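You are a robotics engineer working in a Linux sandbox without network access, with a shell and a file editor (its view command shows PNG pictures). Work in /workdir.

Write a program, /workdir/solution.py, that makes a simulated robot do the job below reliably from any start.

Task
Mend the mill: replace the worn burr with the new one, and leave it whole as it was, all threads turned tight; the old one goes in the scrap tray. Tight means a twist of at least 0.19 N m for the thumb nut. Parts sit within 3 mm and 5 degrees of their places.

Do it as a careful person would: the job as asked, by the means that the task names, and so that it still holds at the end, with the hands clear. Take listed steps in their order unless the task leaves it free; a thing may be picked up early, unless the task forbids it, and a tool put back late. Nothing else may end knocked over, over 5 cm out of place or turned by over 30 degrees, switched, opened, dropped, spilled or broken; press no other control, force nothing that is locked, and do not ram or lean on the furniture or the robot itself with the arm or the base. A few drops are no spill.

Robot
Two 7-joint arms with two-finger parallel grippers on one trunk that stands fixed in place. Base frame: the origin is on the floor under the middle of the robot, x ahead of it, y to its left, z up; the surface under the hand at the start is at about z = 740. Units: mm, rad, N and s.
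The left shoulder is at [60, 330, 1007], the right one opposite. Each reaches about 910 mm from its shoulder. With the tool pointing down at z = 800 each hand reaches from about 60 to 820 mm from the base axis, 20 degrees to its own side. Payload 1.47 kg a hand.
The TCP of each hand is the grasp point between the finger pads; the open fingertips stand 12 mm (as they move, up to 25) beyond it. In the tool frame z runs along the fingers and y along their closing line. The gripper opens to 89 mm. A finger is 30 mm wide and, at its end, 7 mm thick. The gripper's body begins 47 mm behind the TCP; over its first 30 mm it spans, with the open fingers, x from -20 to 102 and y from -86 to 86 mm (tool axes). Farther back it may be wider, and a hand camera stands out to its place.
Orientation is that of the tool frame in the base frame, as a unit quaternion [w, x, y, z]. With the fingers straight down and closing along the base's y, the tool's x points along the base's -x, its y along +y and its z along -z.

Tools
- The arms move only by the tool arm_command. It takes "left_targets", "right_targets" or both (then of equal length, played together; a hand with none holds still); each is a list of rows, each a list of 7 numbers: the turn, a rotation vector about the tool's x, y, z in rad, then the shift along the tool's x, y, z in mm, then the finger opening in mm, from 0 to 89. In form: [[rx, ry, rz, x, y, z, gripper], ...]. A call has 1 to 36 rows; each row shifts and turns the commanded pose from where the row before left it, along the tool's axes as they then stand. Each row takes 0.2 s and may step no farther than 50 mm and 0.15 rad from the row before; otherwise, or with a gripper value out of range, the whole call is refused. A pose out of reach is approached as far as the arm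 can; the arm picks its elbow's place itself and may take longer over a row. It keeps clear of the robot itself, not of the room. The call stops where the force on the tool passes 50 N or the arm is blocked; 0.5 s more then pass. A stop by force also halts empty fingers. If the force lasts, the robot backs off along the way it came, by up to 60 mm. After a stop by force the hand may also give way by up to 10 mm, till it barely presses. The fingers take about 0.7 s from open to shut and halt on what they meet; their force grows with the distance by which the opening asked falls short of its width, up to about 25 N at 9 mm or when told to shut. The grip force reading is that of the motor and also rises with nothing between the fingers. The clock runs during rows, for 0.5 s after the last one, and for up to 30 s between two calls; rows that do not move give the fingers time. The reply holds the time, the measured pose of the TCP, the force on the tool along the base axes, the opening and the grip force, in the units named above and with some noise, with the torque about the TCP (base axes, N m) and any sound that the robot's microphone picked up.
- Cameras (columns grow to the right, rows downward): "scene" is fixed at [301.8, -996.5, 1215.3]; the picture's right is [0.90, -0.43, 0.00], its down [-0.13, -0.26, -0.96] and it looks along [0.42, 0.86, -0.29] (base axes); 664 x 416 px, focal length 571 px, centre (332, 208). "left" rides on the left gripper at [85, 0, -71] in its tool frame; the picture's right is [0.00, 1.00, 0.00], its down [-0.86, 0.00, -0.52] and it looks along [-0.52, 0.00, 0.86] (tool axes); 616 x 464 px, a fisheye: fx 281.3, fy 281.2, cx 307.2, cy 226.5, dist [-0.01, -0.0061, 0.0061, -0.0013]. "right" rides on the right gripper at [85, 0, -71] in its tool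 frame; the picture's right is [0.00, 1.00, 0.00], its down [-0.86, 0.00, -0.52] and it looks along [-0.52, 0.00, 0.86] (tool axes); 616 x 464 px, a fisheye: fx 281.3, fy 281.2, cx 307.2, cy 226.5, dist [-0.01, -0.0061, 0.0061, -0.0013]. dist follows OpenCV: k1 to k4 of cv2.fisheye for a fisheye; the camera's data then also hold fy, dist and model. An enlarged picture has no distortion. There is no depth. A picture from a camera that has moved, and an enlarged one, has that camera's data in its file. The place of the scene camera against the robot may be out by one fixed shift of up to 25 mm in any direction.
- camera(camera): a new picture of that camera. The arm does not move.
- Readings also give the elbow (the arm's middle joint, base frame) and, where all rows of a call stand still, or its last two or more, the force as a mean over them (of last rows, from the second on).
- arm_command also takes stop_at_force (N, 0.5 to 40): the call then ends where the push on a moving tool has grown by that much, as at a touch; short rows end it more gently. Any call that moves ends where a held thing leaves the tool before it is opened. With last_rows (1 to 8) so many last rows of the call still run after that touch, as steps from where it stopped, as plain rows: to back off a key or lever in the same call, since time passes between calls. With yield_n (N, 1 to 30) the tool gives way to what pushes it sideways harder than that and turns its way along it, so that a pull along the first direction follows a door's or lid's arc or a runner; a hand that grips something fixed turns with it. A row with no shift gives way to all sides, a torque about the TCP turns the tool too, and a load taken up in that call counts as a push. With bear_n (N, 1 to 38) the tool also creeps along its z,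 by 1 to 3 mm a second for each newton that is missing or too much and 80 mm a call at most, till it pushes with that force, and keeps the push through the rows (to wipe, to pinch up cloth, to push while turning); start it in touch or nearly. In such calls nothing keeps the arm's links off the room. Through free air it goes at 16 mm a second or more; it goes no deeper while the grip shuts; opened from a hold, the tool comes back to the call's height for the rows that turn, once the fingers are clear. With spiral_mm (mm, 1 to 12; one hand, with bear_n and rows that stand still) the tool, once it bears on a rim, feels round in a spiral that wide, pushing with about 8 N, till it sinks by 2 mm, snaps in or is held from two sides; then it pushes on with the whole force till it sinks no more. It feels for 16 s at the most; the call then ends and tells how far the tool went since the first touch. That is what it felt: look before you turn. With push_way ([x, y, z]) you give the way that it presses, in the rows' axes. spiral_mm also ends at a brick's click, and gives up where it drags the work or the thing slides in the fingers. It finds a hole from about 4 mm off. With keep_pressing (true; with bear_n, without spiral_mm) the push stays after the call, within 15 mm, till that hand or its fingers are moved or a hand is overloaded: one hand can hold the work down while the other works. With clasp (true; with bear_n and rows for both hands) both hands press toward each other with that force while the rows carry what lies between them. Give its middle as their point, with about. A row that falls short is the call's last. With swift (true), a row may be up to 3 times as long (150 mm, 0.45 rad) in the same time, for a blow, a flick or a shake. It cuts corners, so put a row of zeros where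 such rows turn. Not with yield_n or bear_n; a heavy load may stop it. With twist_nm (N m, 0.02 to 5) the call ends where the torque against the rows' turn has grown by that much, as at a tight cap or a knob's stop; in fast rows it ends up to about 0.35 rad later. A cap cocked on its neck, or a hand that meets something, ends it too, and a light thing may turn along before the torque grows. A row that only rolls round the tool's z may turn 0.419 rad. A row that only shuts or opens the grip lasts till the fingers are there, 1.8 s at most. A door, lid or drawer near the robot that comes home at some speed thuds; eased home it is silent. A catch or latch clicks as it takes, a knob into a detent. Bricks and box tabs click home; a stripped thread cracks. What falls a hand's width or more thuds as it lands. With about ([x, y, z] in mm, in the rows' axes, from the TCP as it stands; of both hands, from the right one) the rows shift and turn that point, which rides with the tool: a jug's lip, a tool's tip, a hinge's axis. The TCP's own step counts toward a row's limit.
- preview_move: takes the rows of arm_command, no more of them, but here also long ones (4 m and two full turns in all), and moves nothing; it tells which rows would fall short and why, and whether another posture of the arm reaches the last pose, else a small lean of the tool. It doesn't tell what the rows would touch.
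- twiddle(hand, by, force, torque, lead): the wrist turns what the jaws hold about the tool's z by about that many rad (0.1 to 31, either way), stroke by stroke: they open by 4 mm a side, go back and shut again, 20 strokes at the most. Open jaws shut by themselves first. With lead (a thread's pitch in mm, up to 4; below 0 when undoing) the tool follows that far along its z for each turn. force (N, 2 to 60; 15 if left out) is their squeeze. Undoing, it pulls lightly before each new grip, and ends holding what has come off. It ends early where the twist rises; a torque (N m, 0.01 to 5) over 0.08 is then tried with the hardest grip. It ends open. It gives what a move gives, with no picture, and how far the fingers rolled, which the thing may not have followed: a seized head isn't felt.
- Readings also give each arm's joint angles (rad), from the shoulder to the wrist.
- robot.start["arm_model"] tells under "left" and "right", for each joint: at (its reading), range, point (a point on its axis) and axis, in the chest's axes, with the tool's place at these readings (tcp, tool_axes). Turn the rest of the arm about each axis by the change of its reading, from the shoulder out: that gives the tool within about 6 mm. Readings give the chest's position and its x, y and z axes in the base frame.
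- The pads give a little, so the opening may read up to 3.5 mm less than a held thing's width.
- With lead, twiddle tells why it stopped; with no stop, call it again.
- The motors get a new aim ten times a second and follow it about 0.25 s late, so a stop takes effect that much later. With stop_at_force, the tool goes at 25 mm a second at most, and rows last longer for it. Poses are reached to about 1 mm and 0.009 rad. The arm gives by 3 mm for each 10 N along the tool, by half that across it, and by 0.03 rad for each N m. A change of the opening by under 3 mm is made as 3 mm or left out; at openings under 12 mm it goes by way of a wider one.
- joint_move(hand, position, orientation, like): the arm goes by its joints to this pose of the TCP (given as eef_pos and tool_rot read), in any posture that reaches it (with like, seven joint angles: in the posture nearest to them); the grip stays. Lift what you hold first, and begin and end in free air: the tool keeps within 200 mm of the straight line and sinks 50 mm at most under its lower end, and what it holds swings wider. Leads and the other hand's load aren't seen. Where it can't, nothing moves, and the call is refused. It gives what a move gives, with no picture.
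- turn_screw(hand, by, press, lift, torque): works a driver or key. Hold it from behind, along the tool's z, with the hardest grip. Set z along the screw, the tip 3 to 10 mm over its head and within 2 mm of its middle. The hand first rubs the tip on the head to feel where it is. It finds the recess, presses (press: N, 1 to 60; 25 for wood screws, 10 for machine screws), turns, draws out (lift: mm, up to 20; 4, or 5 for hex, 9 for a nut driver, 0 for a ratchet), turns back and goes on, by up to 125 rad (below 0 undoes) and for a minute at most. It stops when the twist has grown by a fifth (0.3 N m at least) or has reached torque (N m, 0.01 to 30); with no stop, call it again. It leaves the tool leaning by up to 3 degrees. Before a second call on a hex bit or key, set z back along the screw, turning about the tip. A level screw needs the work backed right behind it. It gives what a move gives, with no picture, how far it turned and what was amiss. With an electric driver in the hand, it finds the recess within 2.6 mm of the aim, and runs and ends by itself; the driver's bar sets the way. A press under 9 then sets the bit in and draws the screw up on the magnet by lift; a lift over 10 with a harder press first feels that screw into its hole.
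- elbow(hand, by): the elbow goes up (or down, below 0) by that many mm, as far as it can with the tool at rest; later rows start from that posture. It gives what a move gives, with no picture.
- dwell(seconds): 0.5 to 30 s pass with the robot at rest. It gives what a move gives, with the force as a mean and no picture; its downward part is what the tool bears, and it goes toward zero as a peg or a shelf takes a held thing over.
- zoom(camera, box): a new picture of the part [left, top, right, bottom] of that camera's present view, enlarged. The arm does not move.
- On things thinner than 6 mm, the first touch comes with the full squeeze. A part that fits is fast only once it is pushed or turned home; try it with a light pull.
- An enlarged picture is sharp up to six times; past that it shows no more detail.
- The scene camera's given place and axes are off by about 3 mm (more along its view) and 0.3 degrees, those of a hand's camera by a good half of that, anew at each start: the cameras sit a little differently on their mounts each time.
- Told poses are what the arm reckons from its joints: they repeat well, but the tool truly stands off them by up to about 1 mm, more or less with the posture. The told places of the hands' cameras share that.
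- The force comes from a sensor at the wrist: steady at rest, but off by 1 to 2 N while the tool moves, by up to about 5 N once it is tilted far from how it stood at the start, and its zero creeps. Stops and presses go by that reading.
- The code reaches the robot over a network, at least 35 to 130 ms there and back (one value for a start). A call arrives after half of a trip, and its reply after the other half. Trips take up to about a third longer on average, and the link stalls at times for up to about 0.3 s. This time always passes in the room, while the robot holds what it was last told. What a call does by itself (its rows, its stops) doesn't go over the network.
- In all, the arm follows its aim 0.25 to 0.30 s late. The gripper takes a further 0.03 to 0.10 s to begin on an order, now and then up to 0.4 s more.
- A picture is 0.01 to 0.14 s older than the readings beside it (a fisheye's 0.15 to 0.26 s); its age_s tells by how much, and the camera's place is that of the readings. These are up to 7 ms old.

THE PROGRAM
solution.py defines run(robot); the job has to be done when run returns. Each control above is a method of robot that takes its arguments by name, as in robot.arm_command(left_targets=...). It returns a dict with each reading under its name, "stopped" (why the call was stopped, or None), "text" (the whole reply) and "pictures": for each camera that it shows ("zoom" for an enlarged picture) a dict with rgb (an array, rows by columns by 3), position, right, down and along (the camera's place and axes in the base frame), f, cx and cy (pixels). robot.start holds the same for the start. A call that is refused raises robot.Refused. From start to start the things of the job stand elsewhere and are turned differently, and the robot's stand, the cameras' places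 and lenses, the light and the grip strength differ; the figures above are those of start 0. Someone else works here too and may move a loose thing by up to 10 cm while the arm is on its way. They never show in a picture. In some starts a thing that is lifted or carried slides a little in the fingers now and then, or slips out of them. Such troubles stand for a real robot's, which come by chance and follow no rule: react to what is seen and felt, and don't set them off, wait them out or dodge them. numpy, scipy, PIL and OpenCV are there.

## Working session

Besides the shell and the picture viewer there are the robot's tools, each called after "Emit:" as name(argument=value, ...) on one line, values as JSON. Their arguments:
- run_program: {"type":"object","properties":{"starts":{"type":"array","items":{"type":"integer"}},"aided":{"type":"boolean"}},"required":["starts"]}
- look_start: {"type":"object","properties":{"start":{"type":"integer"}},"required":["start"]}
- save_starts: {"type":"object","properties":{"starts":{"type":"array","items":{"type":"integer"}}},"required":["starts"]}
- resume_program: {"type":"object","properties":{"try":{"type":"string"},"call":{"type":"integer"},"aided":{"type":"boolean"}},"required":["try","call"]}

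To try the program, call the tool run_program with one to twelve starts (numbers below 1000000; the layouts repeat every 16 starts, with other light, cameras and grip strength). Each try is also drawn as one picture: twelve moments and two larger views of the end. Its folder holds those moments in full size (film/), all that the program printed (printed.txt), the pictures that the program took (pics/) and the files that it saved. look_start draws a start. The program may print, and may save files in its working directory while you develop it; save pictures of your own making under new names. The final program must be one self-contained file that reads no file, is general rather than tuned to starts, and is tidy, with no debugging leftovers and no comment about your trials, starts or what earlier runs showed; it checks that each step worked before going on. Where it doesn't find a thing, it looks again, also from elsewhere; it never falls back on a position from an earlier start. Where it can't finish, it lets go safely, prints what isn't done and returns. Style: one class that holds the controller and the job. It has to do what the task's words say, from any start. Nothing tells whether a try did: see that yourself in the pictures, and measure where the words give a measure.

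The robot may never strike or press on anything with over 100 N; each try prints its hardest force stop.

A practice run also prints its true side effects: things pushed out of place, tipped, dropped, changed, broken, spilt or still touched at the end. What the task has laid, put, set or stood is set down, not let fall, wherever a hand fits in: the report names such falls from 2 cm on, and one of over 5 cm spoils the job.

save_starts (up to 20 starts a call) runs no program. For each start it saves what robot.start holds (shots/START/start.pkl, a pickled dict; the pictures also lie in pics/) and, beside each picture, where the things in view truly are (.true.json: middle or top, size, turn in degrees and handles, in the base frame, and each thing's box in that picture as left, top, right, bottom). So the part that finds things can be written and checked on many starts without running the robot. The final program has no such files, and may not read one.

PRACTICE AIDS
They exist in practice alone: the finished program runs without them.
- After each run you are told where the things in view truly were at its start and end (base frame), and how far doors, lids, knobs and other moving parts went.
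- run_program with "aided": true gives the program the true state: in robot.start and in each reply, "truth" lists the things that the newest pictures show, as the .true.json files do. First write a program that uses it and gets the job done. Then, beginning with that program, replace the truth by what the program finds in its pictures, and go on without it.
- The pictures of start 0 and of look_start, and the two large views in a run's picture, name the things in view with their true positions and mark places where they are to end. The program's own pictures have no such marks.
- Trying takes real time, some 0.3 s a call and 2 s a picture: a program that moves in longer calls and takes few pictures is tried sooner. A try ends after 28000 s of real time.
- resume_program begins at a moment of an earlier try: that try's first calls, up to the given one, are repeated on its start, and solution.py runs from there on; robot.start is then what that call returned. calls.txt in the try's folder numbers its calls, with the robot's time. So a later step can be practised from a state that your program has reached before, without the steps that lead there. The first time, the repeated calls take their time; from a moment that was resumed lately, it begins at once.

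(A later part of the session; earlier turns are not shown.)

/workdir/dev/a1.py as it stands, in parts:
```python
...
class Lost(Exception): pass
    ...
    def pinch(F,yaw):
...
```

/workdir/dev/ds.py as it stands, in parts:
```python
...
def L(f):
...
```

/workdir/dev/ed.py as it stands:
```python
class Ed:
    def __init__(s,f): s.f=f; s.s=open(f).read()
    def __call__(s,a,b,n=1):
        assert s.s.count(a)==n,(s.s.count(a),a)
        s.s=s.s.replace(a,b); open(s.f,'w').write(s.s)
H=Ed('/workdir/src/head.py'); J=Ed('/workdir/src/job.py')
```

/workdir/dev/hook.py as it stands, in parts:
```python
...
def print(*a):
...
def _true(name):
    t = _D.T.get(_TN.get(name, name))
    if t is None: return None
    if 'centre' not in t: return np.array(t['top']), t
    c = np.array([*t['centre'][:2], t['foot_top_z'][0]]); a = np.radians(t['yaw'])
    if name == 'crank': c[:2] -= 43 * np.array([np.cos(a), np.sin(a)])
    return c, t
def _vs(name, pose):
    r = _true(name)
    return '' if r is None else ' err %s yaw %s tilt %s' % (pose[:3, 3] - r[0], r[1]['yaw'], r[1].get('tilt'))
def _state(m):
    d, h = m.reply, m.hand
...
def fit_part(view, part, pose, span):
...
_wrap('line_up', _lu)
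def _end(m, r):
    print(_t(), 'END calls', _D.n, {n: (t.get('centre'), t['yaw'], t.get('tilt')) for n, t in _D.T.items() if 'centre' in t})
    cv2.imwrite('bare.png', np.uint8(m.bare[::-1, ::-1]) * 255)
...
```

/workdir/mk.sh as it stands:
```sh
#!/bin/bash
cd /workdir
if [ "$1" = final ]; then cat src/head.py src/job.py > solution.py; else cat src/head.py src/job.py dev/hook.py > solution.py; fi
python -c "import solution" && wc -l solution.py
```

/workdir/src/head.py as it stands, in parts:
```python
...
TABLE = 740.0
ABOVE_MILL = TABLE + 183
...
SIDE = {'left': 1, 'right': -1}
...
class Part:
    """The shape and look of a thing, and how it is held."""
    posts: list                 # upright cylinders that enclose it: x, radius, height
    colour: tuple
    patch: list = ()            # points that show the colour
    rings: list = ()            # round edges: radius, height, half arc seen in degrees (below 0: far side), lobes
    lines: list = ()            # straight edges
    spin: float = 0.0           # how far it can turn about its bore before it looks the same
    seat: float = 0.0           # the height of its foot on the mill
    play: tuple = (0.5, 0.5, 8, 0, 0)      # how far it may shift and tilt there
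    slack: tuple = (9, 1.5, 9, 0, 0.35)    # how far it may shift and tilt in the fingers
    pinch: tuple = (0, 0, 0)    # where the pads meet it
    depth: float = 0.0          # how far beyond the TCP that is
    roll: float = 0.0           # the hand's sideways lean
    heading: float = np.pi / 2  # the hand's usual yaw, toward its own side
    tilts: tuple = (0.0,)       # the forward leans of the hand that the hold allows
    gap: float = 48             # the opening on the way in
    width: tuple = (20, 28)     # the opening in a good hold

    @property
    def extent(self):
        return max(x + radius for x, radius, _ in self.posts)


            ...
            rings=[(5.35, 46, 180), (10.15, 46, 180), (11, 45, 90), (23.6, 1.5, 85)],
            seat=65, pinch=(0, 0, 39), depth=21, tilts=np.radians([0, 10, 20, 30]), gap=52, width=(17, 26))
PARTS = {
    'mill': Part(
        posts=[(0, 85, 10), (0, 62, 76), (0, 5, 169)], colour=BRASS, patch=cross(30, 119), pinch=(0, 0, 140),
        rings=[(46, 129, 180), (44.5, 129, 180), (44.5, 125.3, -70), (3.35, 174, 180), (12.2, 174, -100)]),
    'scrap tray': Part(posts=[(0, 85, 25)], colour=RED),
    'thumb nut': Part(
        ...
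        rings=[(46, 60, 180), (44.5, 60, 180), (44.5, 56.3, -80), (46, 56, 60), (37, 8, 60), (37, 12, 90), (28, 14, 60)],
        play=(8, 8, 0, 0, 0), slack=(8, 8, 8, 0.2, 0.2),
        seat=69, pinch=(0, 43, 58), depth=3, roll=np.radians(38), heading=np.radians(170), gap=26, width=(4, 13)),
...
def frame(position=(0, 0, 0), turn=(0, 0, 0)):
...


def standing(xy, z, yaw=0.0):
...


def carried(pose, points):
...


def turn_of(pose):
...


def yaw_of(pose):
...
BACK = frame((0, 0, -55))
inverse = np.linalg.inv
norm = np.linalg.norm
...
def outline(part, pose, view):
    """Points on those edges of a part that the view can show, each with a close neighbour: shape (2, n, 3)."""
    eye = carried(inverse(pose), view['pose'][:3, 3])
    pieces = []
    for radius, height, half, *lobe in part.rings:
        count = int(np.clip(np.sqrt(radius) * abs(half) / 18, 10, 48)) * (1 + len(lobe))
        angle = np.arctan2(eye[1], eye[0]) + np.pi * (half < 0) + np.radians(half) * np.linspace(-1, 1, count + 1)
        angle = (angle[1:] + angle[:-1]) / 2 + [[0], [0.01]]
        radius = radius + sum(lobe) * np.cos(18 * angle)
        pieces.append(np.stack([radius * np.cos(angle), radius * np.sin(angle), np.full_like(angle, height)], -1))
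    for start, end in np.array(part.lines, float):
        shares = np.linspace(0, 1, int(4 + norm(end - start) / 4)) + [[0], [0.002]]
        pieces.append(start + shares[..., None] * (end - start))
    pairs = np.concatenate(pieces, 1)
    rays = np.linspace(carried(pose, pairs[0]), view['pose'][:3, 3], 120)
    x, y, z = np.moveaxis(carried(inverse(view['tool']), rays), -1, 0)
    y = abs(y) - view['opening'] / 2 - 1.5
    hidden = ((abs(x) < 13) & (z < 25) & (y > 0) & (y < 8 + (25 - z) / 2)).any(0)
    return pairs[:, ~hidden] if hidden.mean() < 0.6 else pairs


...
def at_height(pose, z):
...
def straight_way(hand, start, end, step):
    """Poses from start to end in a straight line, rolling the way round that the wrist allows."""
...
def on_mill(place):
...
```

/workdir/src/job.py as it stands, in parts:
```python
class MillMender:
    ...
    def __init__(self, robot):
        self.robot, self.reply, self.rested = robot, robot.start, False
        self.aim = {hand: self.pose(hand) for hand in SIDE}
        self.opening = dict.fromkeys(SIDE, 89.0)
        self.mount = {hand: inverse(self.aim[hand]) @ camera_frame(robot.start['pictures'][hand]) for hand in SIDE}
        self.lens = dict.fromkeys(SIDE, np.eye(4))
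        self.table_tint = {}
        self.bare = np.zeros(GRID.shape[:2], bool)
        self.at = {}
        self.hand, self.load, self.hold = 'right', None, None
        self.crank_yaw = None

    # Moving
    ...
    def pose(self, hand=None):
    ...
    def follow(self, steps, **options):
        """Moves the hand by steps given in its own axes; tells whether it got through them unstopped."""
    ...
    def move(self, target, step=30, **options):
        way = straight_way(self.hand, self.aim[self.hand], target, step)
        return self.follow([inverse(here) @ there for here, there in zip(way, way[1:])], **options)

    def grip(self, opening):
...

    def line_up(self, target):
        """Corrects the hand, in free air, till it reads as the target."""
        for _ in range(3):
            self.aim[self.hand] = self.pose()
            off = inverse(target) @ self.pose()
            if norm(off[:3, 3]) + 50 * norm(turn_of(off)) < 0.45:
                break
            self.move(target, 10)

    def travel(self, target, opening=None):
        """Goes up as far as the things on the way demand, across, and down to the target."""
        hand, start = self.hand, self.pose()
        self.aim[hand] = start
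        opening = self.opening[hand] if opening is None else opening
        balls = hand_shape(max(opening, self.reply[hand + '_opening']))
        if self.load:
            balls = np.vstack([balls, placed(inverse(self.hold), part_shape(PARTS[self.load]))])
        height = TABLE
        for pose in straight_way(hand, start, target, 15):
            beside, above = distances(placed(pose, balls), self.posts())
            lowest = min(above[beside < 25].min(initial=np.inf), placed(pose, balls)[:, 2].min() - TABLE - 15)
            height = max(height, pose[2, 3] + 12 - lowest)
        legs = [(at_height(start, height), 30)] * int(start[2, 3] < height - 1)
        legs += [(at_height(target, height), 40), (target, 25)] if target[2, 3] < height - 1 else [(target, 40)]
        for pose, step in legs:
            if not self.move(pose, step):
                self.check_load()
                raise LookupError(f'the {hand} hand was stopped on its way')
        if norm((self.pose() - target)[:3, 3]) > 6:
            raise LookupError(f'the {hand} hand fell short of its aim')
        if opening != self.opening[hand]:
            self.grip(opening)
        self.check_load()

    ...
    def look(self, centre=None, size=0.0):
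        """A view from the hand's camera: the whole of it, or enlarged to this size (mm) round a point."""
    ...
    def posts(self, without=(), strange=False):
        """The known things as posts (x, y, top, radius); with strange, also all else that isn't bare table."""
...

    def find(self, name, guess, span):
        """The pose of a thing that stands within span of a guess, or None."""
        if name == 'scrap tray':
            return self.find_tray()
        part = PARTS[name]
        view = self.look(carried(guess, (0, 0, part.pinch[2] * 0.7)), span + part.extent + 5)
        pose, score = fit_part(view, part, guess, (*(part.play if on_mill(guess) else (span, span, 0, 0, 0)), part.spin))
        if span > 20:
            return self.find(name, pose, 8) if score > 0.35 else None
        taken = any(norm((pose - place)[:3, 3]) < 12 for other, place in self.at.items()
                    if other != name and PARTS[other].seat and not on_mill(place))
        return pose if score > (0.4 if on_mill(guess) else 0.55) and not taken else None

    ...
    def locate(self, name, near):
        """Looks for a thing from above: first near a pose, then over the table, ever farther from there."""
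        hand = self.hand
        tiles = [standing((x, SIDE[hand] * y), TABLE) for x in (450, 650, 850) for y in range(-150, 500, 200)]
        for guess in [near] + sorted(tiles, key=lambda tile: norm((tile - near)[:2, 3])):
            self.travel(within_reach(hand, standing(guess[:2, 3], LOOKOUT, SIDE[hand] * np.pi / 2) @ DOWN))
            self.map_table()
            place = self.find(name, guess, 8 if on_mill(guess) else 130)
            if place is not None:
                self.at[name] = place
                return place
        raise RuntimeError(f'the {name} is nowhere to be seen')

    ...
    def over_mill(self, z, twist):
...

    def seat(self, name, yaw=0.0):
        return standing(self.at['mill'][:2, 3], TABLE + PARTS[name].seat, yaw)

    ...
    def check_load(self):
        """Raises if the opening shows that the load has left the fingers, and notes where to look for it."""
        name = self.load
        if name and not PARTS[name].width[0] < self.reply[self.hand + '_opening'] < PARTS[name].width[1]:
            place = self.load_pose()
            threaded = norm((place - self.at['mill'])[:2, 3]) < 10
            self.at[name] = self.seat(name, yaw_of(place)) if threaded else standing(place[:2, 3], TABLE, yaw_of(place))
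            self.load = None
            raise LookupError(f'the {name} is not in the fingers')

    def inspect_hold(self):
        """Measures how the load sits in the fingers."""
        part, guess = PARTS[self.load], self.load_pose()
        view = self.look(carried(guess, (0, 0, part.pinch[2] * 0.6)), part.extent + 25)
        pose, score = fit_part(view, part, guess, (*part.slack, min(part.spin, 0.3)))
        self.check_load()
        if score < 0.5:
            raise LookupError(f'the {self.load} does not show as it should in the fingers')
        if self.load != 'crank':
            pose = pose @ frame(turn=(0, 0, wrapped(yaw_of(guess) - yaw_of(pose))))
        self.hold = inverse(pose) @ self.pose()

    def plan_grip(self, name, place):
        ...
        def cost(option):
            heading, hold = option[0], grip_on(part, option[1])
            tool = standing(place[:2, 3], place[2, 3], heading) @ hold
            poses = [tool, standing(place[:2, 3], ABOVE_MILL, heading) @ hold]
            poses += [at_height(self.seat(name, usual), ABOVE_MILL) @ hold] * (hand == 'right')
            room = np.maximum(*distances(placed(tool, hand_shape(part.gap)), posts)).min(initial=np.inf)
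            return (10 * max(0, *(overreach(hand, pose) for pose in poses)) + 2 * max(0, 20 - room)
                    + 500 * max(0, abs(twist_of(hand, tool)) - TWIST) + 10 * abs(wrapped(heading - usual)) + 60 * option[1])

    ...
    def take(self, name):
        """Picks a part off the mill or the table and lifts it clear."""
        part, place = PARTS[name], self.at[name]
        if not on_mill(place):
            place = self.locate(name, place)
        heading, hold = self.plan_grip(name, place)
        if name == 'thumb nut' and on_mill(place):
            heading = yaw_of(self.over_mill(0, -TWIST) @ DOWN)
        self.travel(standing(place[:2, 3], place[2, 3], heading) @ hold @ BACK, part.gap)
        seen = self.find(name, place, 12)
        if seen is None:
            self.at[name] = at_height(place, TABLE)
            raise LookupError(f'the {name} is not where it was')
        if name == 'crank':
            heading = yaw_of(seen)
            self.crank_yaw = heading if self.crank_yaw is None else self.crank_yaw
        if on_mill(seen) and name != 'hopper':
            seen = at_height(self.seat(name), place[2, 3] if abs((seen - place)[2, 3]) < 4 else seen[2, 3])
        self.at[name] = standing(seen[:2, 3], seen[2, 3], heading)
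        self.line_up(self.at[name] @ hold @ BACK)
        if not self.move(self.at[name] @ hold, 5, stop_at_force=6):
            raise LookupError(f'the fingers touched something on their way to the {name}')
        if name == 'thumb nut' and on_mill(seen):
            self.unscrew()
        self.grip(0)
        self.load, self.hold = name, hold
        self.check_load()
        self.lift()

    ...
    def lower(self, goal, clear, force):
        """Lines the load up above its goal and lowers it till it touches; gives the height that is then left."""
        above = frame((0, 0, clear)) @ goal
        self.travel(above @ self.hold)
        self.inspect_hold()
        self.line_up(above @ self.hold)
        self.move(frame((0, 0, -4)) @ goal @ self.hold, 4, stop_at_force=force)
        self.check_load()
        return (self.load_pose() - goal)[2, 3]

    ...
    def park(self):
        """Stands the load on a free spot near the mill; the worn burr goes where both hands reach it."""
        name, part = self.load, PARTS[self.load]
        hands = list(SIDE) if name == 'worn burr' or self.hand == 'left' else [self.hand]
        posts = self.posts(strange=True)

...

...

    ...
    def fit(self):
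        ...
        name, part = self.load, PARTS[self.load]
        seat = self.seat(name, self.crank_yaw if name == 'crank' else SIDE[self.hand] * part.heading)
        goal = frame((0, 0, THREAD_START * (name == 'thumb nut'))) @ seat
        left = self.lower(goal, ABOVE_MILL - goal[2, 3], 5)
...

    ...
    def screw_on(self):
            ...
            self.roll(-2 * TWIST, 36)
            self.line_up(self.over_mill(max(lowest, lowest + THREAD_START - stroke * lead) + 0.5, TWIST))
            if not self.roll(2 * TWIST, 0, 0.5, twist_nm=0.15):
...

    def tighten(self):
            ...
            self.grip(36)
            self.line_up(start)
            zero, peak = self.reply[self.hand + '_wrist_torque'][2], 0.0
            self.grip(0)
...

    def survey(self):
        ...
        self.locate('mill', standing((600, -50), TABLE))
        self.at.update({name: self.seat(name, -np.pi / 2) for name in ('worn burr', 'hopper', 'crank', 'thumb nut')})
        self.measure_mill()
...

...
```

Emit:
run_program(starts=[1], aided=true)

```text
start 1: the program ran to its end; ended at 35 s after 28 calls; force stops 0; side effects: none; picture: runs/015_start1/film.png
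truly, at the start (base frame, mm): new burr middle [709.0, -311.0, 763.0], turned 55.0 degrees; brass hopper middle [630.0, -110.0, 839.0], turned -90.0 degrees; mill crank middle [630.0, -153.0, 902.0], turned -90.0 degrees; thumb nut middle [630.0, -110.0, 905.0], turned -90.0 degrees; worn burr middle [630.0, -110.0, 828.0], turned -90.0 degrees; scrap top [536.0, 254.0, 744.0], turned -85.0 degrees; scrap tray middle [536.0, 254.0, 752.0], turned -85.0 degrees
truly, at the end (base frame, mm): new burr middle [709.0, -311.0, 763.0], turned 55.0 degrees; brass hopper middle [630.0, -110.0, 839.0], turned -90.0 degrees; mill crank middle [630.0, -153.0, 902.0], turned -90.0 degrees; thumb nut middle [630.0, -110.0, 905.0], turned -90.0 degrees; worn burr middle [630.0, -110.0, 828.0], turned -90.0 degrees; scrap top [536.0, 254.0, 744.0], turned -85.0 degrees; scrap tray middle [536.0, 254.0, 752.0], turned -85.0 degrees; leaflet middle [911.0, -393.0, 873.0], turned -77.0 degrees
arr [-0.2  0.   0.4] [-3. -0. -0.]
still [-0.7  0.  -0.2] [ 0. -0. -0.]
still [-0.6  0.  -0.1] [ 0. -0. -0.]
still [-0.7  0.  -0.2] [ 0. -0. -0.]
dwell [-0.7  0.  -0.1] [ 0. -0. -0.]
+x.3 [-1.   0.  -0.1] [ 0. -0. -0.]
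+x.3 [-1.3  0.  -0.1] [ 0. -0. -0.]
+x.3 [-0.5 -0.4 -0.3] [ 0. -0. -0.]
+x.3 [-0.9 -0.3 -0.4] [ 0. -0. -0.]
+x.3 [-1.2 -0.3 -0.3] [ 0. -0. -0.]
-x.5 [-0.7 -0.3 -0.3] [ 0. -0. -0.]
-x.5 [-1.2  0.1 -0.3] [ 0. -0. -0.]
-x.5 [-0.7  0.  -0.2] [ 0. -0. -0.]
down [-0.6  0.1  0.3] [ 0. -0. -0.]
down [-0.8 -0.3 -0.2] [ 0. -0. -0.]
down [-0.6  0.  -0.1] [ 0. -0. -0.]
down [-0.5  0.3  0.2] [ 0. -0. -0.]
gdown [-0.8  0.1  0.4] [ 0. -0. -0.]
gdown [-0.9 -0.8 -0.2] [ 0. -0. -0.]
gdown [-0.8 -0.3 -0.9] [ 0. -0. -0.]
gdown [-0.2 -0.3  0.7] [ 0. -0. -0.]
up [-1.3 -0.1 -0.8] [ 0. -0. -0.]
up [-1.   0.3  0.1] [ 0. -0. -0.]
y [-0.9  0.  -0.4] [-3. -0. -0.]
y [-0.6  0.2 -0.6] [ 0. -0. -0.]
y [-0.9 -0.6 -1.1] [ 0. -0. -0.]
y [-1.  -0.5 -0.4] [ 0. -0. -0.]
```

View /workdir/pics/s1.png

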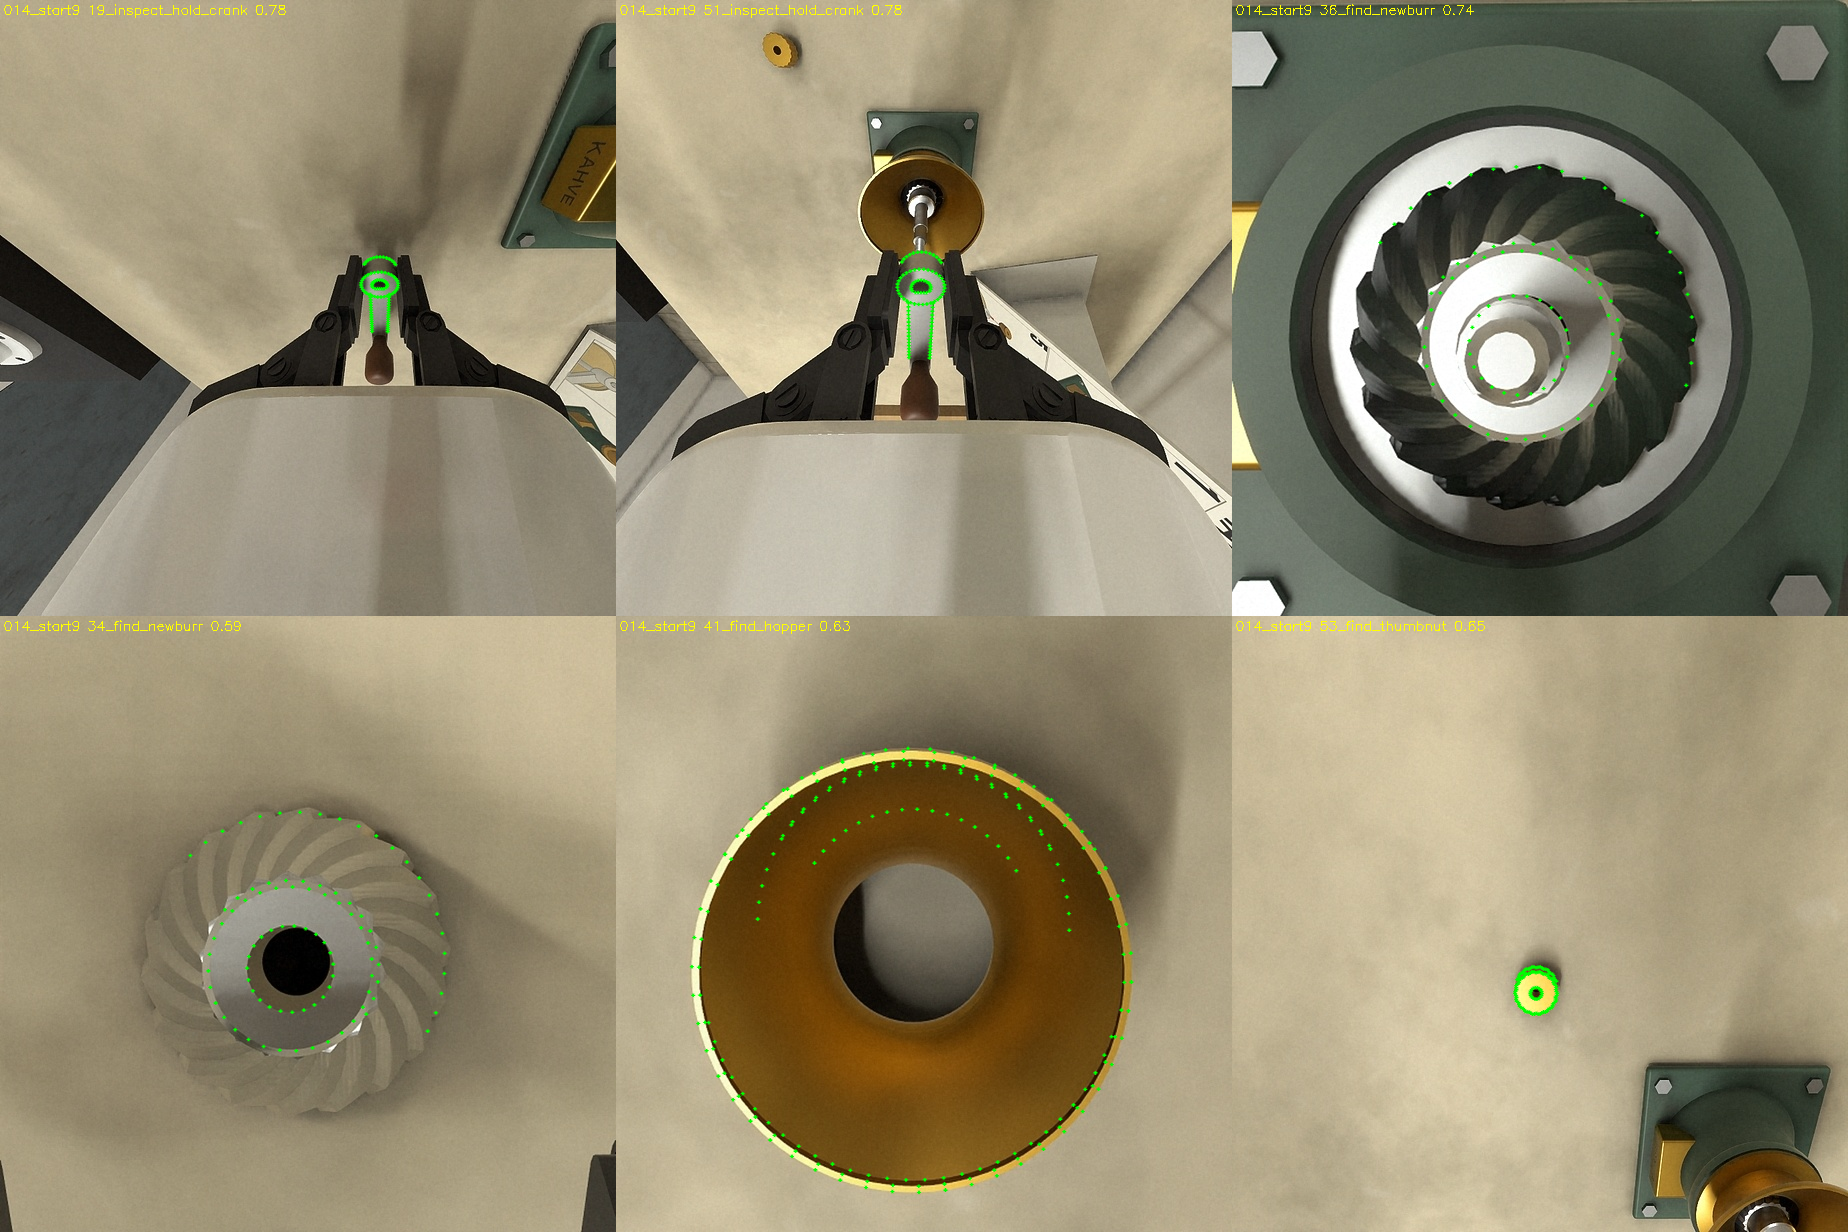

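```bash
cd /workdir && python - <<'E'
import sys; sys.path.insert(0,'dev')
from ed import *
H("""    spin: float = 0.0 ""","""    brim: tuple = (0, 0)        # radius and height of a top that hides the edges under it
    spin: float = 0.0 """)
H("""        play=(8, 8, 0, 0, 0), slack""","""        brim=(45.5, 60), play=(8, 8, 0, 0, 0), slack""")
H("""seat=65, pinch""","""play=(0.5, 0.5, 1, 0, 0), seat=65, pinch""")
H("""    return pairs[:, ~hidden] if hidden""","""    (radius, top), points = part.brim, pairs[0]
    crossing = points + (eye - points) * (top - points[:, 2:]) / (eye[2] - points[:, 2:])
    hidden |= (points[:, 2] < top - 3.8) & (norm(crossing[:, :2], axis=1) < radius)
    return pairs[:, ~hidden] if hidden""")
J("""        return self.follow([inverse(here) @ there for here, there in zip(way, way[1:])], **options)
""","""        free = self.follow([inverse(here) @ there for here, there in zip(way, way[1:])], **options)
        if not free and 'stop_at_force' in options:
            reached = self.pose()
            self.aim[self.hand] = min(straight_way(self.hand, way[0], target, 0.3),
                                      key=lambda pose: norm((pose - reached)[:3, 3]))
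        return free
""")
a=J.s.index("    def line_up"); b=J.s.index("    def travel")
J(J.s[a:b],'''    def trim(self):
        """Draws the reckoned aim part of the way to the reading, which scatters round the true one."""
        off = inverse(self.aim[self.hand]) @ self.pose()
        share = 0.4 if norm(off[:3, 3]) < 3 else 1
        self.aim[self.hand] = self.aim[self.hand] @ frame(off[:3, 3] * share, turn_of(off) * share)

''')
J("""        hand, start = self.hand, self.pose()
        self.aim[hand] = start
""","""        self.trim()
        hand, start = self.hand, self.aim[self.hand]
""")
J("""                raise LookupError(f'the {hand} hand was stopped on its way')
""","""                raise LookupError(f'the {hand} hand was stopped on its way')
            self.trim()
""")
J("self.line_up(self.at[name] @ hold @ BACK)","self.move(self.at[name] @ hold @ BACK)")
J("self.line_up(above @ self.hold)","self.move(above @ self.hold, 10)")
J("""            self.line_up(self.over_mill(max(""","""            self.move(self.over_mill(max(""")
J("""            self.line_up(start)
""","""            self.move(start)
            self.trim()
            self.move(start)
""")
J("""        self.aim[self.hand] = self.pose()
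        try:""","""        try:""")
J("""carried(guess, (0, 0, part.pinch[2] * 0.6)), part.extent + 25)""","""carried(guess, (part.extent - part.posts[0][1], 0, part.pinch[2] * 2.4)) , 0)""") if False else None
J("""        view = self.look(carried(guess, (0, 0, part.pinch[2] * 0.6)), part.extent + 25)
""","""        view = self.look(carried(guess, (part.posts[-1][0] / 4, 0, part.pinch[2] * 0.6)), min(part.extent + 25, 48 + 25 * bool(part.roll)))
""")
# yaw bookkeeping
J("        self.crank_yaw = None\n","        self.yaw = {name: -part.heading for name, part in PARTS.items()}\n        self.crank_seen = False\n")
J("""    def seat(self, name, yaw=0.0):
        return standing(self.at['mill'][:2, 3], TABLE + PARTS[name].seat, yaw)""","""    def seat(self, name, turn=0.0):
        return standing(self.at['mill'][:2, 3], TABLE + PARTS[name].seat, self.yaw[name] + turn)""")
J("self.seat(name, yaw_of(place)) if threaded","self.seat(name, yaw_of(place) - self.yaw[name]) if threaded")
J("""            poses += [at_height(self.seat(name, usual), ABOVE_MILL) @ hold] * (hand == 'right')
""","""            seat = self.seat(name, (heading - yaw_of(place)) * (name == 'hopper'))
            poses += [at_height(seat, ABOVE_MILL) @ hold] * (hand == 'right')
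""")
J("""        if name == 'crank':
            heading = yaw_of(seen)
            self.crank_yaw = heading if self.crank_yaw is None else self.crank_yaw
""","""        if name == 'crank':
            heading = yaw_of(seen)
        if name == 'hopper' or name == 'crank' and not self.crank_seen:
            self.yaw[name] += heading - yaw_of(place)
            self.crank_seen = True
""")
J("""        seat = self.seat(name, self.crank_yaw if name == 'crank' else SIDE[self.hand] * part.heading)
""","""        seat = self.seat(name)
""")
J("        name, part = self.load, PARTS[self.load]\n        seat =","        name = self.load\n        seat =")
J("self.seat(name, -np.pi / 2) for","self.seat(name) for",2)
J("standing((x, SIDE[hand] * y), TABLE) for x","standing((x, SIDE[hand] * y), TABLE, yaw_of(near)) for x")
J("""    def find(self, name, guess, span):""","""    def find(self, name, guess, span, enough=0.45):""")
J("self.find(name, pose, 8) if score > 0.35","self.find(name, pose, 8, 0.55) if score > 0.35")
J("score > (0.4 if on_mill(guess) else 0.55) and","score > enough - 0.05 * on_mill(guess) and")
s=open('dev/hook.py').read(); a=s.index('def _lu'); b=s.index('def _end'); open('dev/hook.py','w').write(s[:a]+s[b:])
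E
./mk.sh; cd dev; cat > t9.py <<'E'
from t1 import *
for f in sys.argv[1:]:
    v=L(f); p,e=fit_part(v,PARTS[v['name']],v['guess'],v['span']); print(f.split('/',2)[-1],v['span'][0],'was %.2f now %.2f'%(v['score'],e),(p-v['found'])[:3,3])
E
python t9.py ../runs/014_start9/*hopper.pkl
```

```text
894 solution.py
014_start9/21_find_hopper.pkl 8 was 0.90 now 0.89 [ 0. -0.  0.]
014_start9/22_inspect_hold_hopper.pkl 8 was 0.89 now 0.89 [ 0.01 -0.03  0.02]
014_start9/23_find_hopper.pkl 8 was 0.92 now 0.92 [-0.01  0.01  0.  ]
014_start9/40_find_hopper.pkl 130 was 0.78 now 0.97 [-0.25 -1.18  0.  ]
014_start9/41_find_hopper.pkl 8 was 0.63 now 0.90 [ 0.   -0.06  0.  ]
014_start9/42_find_hopper.pkl 12 was 0.04 now 0.04 [ 13.55 -15.03   0.  ]
014_start9/43_find_hopper.pkl 130 was 0.82 now 0.97 [0.14 0.53 0.  ]
014_start9/44_find_hopper.pkl 8 was 0.82 now 0.95 [0.09 0.03 0.  ]
014_start9/45_find_hopper.pkl 12 was 0.88 now 0.87 [ 0.1  -0.05  0.  ]
014_start9/46_inspect_hold_hopper.pkl 8 was 0.82 now 0.81 [-0.1   0.15 -0.03]
014_start9/47_find_hopper.pkl 8 was 0.89 now 0.88 [-0. -0.  0.]
```

Emit:
run_program(starts=[0,2,3,4,5,6,7,10,11,12,13,14], aided=true)

```text
start 0: the program ran to its end; ended at 475 s after 289 calls; force stops 0; side effects: none; picture: runs/016_start0/film.png
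truly, at the start (base frame, mm): new burr middle [655.0, -271.0, 763.0], turned -21.0 degrees; brass hopper middle [680.0, -110.0, 839.0], turned -90.0 degrees; mill crank middle [680.0, -153.0, 902.0], turned -90.0 degrees; thumb nut middle [680.0, -110.0, 905.0], turned -90.0 degrees; worn burr middle [680.0, -110.0, 828.0], turned -90.0 degrees; scrap top [583.0, 268.0, 744.0], turned -121.0 degrees
truly, at the end (base frame, mm): new burr middle [680.0, -110.0, 828.0], turned -19.0 degrees; brass hopper middle [681.0, -110.0, 839.0], turned -93.0 degrees; mill crank middle [680.0, -153.0, 902.0], turned -90.0 degrees; thumb nut middle [680.0, -110.0, 905.0], turned -25.0 degrees; worn burr middle [585.0, 268.0, 767.0], turned -89.0 degrees; scrap top [583.0, 268.0, 744.0], turned -121.0 degrees; scrap tray middle [583.0, 268.0, 752.0], turned -121.0 degrees
The mill is mended.

start 2: the program ran to its end; ended at 538 s after 313 calls; force stops 0; side effects: none; picture: runs/016_start2/film.png
truly, at the start (base frame, mm): new burr middle [736.0, -70.0, 763.0], turned -176.0 degrees; brass hopper middle [630.0, -10.0, 839.0], turned -90.0 degrees; mill crank middle [630.0, -53.0, 902.0], turned -90.0 degrees; thumb nut middle [630.0, -10.0, 905.0], turned -90.0 degrees; worn burr middle [630.0, -10.0, 828.0], turned -90.0 degrees; scrap top [476.0, 398.0, 744.0], turned -76.0 degrees; scrap tray middle [476.0, 398.0, 752.0], turned -76.0 degrees
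truly, at the end (base frame, mm): new burr middle [630.0, -11.0, 828.0], turned -72.0 degrees; brass hopper middle [630.0, -10.0, 839.0], turned -89.0 degrees; mill crank middle [629.0, -53.0, 902.0], turned -91.0 degrees; thumb nut middle [630.0, -10.0, 905.0], turned -71.0 degrees; worn burr middle [478.0, 396.0, 767.0], turned -90.0 degrees; scrap top [477.0, 398.0, 744.0], turned -76.0 degrees; scrap tray middle [477.0, 398.0, 752.0], turned -76.0 degrees
 246.8 MOVED worn burr [426.0, 25.0, 763.0] -> [416.  55. 763.] -90.0 0
 248.1 MOVED worn burr [416.0, 55.0, 763.0] -> [404.  95. 763.] -90.0 0
Trying again: the worn burr is not where it was.
The mill is mended.

start 3: the program ran to its end; ended at 503 s after 302 calls; force stops 0; side effects: none; picture: runs/016_start3/film.png
truly, at the start (base frame, mm): new burr middle [534.0, -170.0, 763.0], turned 54.0 degrees; brass hopper middle [630.0, -60.0, 839.0], turned -90.0 degrees; mill crank middle [630.0, -103.0, 902.0], turned -90.0 degrees; thumb nut middle [630.0, -60.0, 905.0], turned -90.0 degrees; worn burr middle [630.0, -60.0, 828.0], turned -90.0 degrees; scrap top [622.0, 381.0, 744.0], turned -87.0 degrees
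truly, at the end (base frame, mm): new burr middle [630.0, -60.0, 828.0], turned 54.0 degrees; brass hopper middle [631.0, -60.0, 839.0], turned -90.0 degrees; mill crank middle [630.0, -103.0, 902.0], turned -91.0 degrees; thumb nut middle [630.0, -60.0, 905.0], turned -71.0 degrees; worn burr middle [620.0, 376.0, 767.0], turned -90.0 degrees; scrap top [622.0, 381.0, 744.0], turned -87.0 degrees; scrap tray middle [622.0, 381.0, 752.0], turned -87.0 degrees; leaflet middle [865.0, -378.0, 873.0], turned -97.0 degrees
The mill is mended.

start 4: the program ran to its end; ended at 351 s after 238 calls; force stops 0; side effects: none; picture: runs/016_start4/film.png
truly, at the start (base frame, mm): new burr middle [667.0, -224.0, 763.0], turned 15.0 degrees; brass hopper middle [630.0, -10.0, 839.0], turned -90.0 degrees; mill crank middle [630.0, -53.0, 902.0], turned -90.0 degrees; thumb nut middle [630.0, -10.0, 905.0], turned -90.0 degrees; worn burr middle [630.0, -10.0, 828.0], turned -90.0 degrees; scrap top [562.0, 375.0, 744.0], turned -68.0 degrees
truly, at the end (base frame, mm): new burr middle [627.0, -249.0, 757.0], turned 99.0 degrees; brass hopper middle [375.0, 26.0, 770.0], turned -91.0 degrees; mill crank middle [474.0, -117.0, 759.0], turned -90.0 degrees; thumb nut middle [499.0, 102.0, 748.0], turned -65.0 degrees; worn burr middle [565.0, 377.0, 767.0], turned -90.0 degrees; scrap top [562.0, 375.0, 744.0], turned -68.0 degrees; scrap tray middle [562.0, 375.0, 752.0], turned -68.0 degrees; leaflet middle [873.0, -258.0, 873.0], turned -96.0 degrees
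Trying again: the new burr is not in the fingers.
Stopped: the new burr is nowhere to be seen. Not done: fit the new burr, fit the hopper, fit the crank, fit the thumb nut.

start 5: the program ran to its end; ended at 491 s after 292 calls; force stops 0; side effects: none; picture: runs/016_start5/film.png
truly, at the start (base frame, mm): new burr middle [749.0, -268.0, 763.0], turned 0.0 degrees; brass hopper middle [630.0, -60.0, 839.0], turned -90.0 degrees; mill crank middle [630.0, -103.0, 902.0], turned -90.0 degrees; thumb nut middle [630.0, -60.0, 905.0], turned -90.0 degrees; worn burr middle [630.0, -60.0, 828.0], turned -90.0 degrees; scrap top [596.0, 277.0, 744.0], turned -113.0 degrees
truly, at the end (base frame, mm): new burr middle [630.0, -60.0, 828.0], turned 17.0 degrees; brass hopper middle [631.0, -61.0, 839.0], turned -91.0 degrees; mill crank middle [630.0, -103.0, 902.0], turned -91.0 degrees; thumb nut middle [630.0, -60.0, 905.0], turned -75.0 degrees; worn burr middle [595.0, 278.0, 767.0], turned -90.0 degrees; scrap top [596.0, 277.0, 744.0], turned -113.0 degrees; scrap tray middle [596.0, 277.0, 752.0], turned -113.0 degrees
 119.2 MOVED thumb nut [630.0, -60.0, 911.0] -> [630. -59. 920.] -17.0 0
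The mill is mended.

start 6: the program ran to its end; ended at 237 s after 156 calls; force stops 0; side effects: none; picture: runs/016_start6/film.png
truly, at the start (base frame, mm): new burr middle [443.0, -148.0, 763.0], turned -129.0 degrees; brass hopper middle [630.0, -60.0, 839.0], turned -90.0 degrees; mill crank middle [630.0, -103.0, 902.0], turned -90.0 degrees; thumb nut middle [630.0, -60.0, 905.0], turned -90.0 degrees; worn burr middle [630.0, -60.0, 828.0], turned -90.0 degrees; scrap top [628.0, 373.0, 744.0], turned -125.0 degrees
truly, at the end (base frame, mm): new burr middle [443.0, -148.0, 763.0], turned -129.0 degrees; brass hopper middle [630.0, -60.0, 839.0], turned -90.0 degrees; mill crank middle [630.0, -104.0, 899.0], turned -90.0 degrees; thumb nut middle [501.0, 43.0, 751.0], turned -59.0 degrees; scrap top [628.0, 373.0, 744.0], turned -125.0 degrees; scrap tray middle [628.0, 373.0, 752.0], turned -125.0 degrees; leaflet middle [827.0, -311.0, 873.0], turned -84.0 degrees
Trying again: the thumb nut does not show as it should in the fingers.
the thumb nut does not show as it should in the fingers
Trying again: the thumb nut is not where it was.
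Stopped: the thumb nut is nowhere to be seen. Not done: take off the thumb nut, take off the crank, take off the hopper, take off the worn burr, put the worn burr in the scrap tray, fit the new burr,

start 7: the program ran to its end; ended at 316 s after 207 calls; force stops 0; side effects: none; picture: runs/016_start7/film.png
truly, at the start (base frame, mm): new burr middle [607.0, -302.0, 763.0], turned -10.0 degrees; brass hopper middle [630.0, -110.0, 839.0], turned -90.0 degrees; mill crank middle [630.0, -153.0, 902.0], turned -90.0 degrees; thumb nut middle [630.0, -110.0, 905.0], turned -90.0 degrees; worn burr middle [630.0, -110.0, 828.0], turned -90.0 degrees; scrap top [619.0, 211.0, 744.0], turned -101.0 degrees
truly, at the end (base frame, mm): new burr middle [607.0, -302.0, 763.0], turned -10.0 degrees; brass hopper middle [375.0, -76.0, 770.0], turned -91.0 degrees; mill crank middle [474.0, -218.0, 759.0], turned -90.0 degrees; thumb nut middle [500.0, -1.0, 748.0], turned -22.0 degrees; worn burr middle [504.0, 194.0, 757.0], turned -155.0 degrees; scrap top [631.0, 215.0, 744.0], turned -96.0 degrees; scrap tray middle [631.0, 215.0, 752.0], turned -96.0 degrees; leaflet middle [833.0, -307.0, 873.0], turned -85.0 degrees
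 250.7 MOVED scrap [619.0, 211.0, 744.0] -> [631. 215. 744.] -96.0 None
 250.7 MOVED scrap tray [619.0, 211.0, 752.0] -> [631. 215. 752.] -96.0 0
Trying again: the worn burr is not in the fingers.
Stopped: the worn burr is nowhere to be seen. Not done: put the worn burr in the scrap tray, fit the new burr, fit the hopper, fit the crank, fit the thumb nut.

start 10: the program ran to its end; ended at 507 s after 308 calls; force stops 0; side effects: none; picture: runs/016_start10/film.png
truly, at the start (base frame, mm): new burr middle [582.0, -264.0, 763.0], turned -148.0 degrees; brass hopper middle [630.0, -10.0, 839.0], turned -90.0 degrees; mill crank middle [630.0, -53.0, 902.0], turned -90.0 degrees; thumb nut middle [630.0, -10.0, 905.0], turned -90.0 degrees; worn burr middle [630.0, -10.0, 828.0], turned -90.0 degrees; scrap top [573.0, 317.0, 744.0], turned -138.0 degrees; scrap tray middle [573.0, 317.0, 752.0], turned -138.0 degrees
truly, at the end (base frame, mm): new burr middle [630.0, -10.0, 828.0], turned -148.0 degrees; brass hopper middle [629.0, -10.0, 839.0], turned -94.0 degrees; mill crank middle [630.0, -53.0, 902.0], turned -90.0 degrees; thumb nut middle [630.0, -10.0, 905.0], turned -81.0 degrees; worn burr middle [572.0, 316.0, 767.0], turned -90.0 degrees; scrap top [573.0, 317.0, 744.0], turned -138.0 degrees; scrap tray middle [573.0, 317.0, 752.0], turned -138.0 degrees; leaflet middle [892.0, -369.0, 873.0], turned -103.0 degrees
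Trying again: the thumb nut is not in the fingers.
The mill is mended.

start 11: the program ran to its end; ended at 505 s after 307 calls; force stops 0; side effects: none; picture: runs/016_start11/film.png
truly, at the start (base frame, mm): new burr middle [630.0, -239.0, 763.0], turned -140.0 degrees; brass hopper middle [680.0, -110.0, 839.0], turned -90.0 degrees; mill crank middle [680.0, -153.0, 902.0], turned -90.0 degrees; thumb nut middle [680.0, -110.0, 905.0], turned -90.0 degrees; worn burr middle [680.0, -110.0, 828.0], turned -90.0 degrees; scrap top [603.0, 367.0, 744.0], turned -120.0 degrees
truly, at the end (base frame, mm): new burr middle [680.0, -110.0, 828.0], turned -174.0 degrees; brass hopper middle [679.0, -109.0, 839.0], turned -88.0 degrees; mill crank middle [680.0, -153.0, 902.0], turned -90.0 degrees; thumb nut middle [680.0, -110.0, 905.0], turned -37.0 degrees; worn burr middle [600.0, 359.0, 767.0], turned -90.0 degrees; scrap top [603.0, 367.0, 744.0], turned -120.0 degrees; scrap tray middle [603.0, 367.0, 752.0], turned -120.0 degrees
Trying again: the new burr is not in the fingers.
 283.7 MOVED new burr [635.0, -231.0, 772.0] -> [ 634. -234.  763.] -145.0 0
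The mill is mended.

start 12: the program ran to its end; ended at 515 s after 301 calls; force stops 0; side effects: none; picture: runs/016_start12/film.png
truly, at the start (base frame, mm): new burr middle [662.0, -217.0, 763.0], turned 18.0 degrees; brass hopper middle [630.0, -110.0, 839.0], turned -90.0 degrees; mill crank middle [630.0, -153.0, 902.0], turned -90.0 degrees; thumb nut middle [630.0, -110.0, 905.0], turned -90.0 degrees; worn burr middle [630.0, -110.0, 828.0], turned -90.0 degrees; scrap top [413.0, 194.0, 744.0], turned -128.0 degrees; scrap tray middle [413.0, 194.0, 752.0], turned -128.0 degrees
truly, at the end (base frame, mm): new burr middle [631.0, -110.0, 828.0], turned 3.0 degrees; brass hopper middle [630.0, -109.0, 839.0], turned -90.0 degrees; mill crank middle [629.0, -153.0, 902.0], turned -91.0 degrees; thumb nut middle [630.0, -110.0, 905.0], turned -25.0 degrees; worn burr middle [418.0, 200.0, 767.0], turned -90.0 degrees; scrap top [413.0, 194.0, 744.0], turned -128.0 degrees; scrap tray middle [413.0, 194.0, 752.0], turned -128.0 degrees
The mill is mended.

start 13: the program ran to its end; ended at 531 s after 299 calls; force stops 0; side effects: none; picture: runs/016_start13/film.png
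truly, at the start (base frame, mm): new burr middle [627.0, -311.0, 763.0], turned 70.0 degrees; brass hopper middle [680.0, -110.0, 839.0], turned -90.0 degrees; mill crank middle [680.0, -153.0, 902.0], turned -90.0 degrees; thumb nut middle [680.0, -110.0, 905.0], turned -90.0 degrees; worn burr middle [680.0, -110.0, 828.0], turned -90.0 degrees; scrap top [696.0, 260.0, 744.0], turned -138.0 degrees
truly, at the end (base frame, mm): new burr middle [680.0, -110.0, 828.0], turned 69.0 degrees; brass hopper middle [681.0, -109.0, 839.0], turned -89.0 degrees; mill crank middle [680.0, -153.0, 902.0], turned -91.0 degrees; thumb nut middle [680.0, -110.0, 905.0], turned -24.0 degrees; worn burr middle [694.0, 260.0, 767.0], turned -90.0 degrees; scrap top [696.0, 260.0, 744.0], turned -138.0 degrees; scrap tray middle [696.0, 260.0, 752.0], turned -138.0 degrees
The mill is mended.

start 14: the program ran to its end; ended at 493 s after 292 calls; force stops 0; side effects: none; picture: runs/016_start14/film.png
truly, at the start (base frame, mm): new burr middle [641.0, -121.0, 763.0], turned 180.0 degrees; brass hopper middle [630.0, 40.0, 839.0], turned -90.0 degrees; mill crank middle [630.0, -3.0, 902.0], turned -90.0 degrees; thumb nut middle [630.0, 40.0, 905.0], turned -90.0 degrees; worn burr middle [630.0, 40.0, 828.0], turned -90.0 degrees; scrap top [485.0, 496.0, 744.0], turned -73.0 degrees
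truly, at the end (base frame, mm): new burr middle [630.0, 40.0, 828.0], turned 179.0 degrees; brass hopper middle [631.0, 41.0, 839.0], turned -87.0 degrees; mill crank middle [630.0, -3.0, 902.0], turned -90.0 degrees; thumb nut middle [630.0, 40.0, 905.0], turned -71.0 degrees; worn burr middle [488.0, 490.0, 767.0], turned -90.0 degrees; scrap top [485.0, 496.0, 744.0], turned -73.0 degrees; scrap tray middle [485.0, 496.0, 752.0], turned -73.0 degrees
The mill is mended.
```

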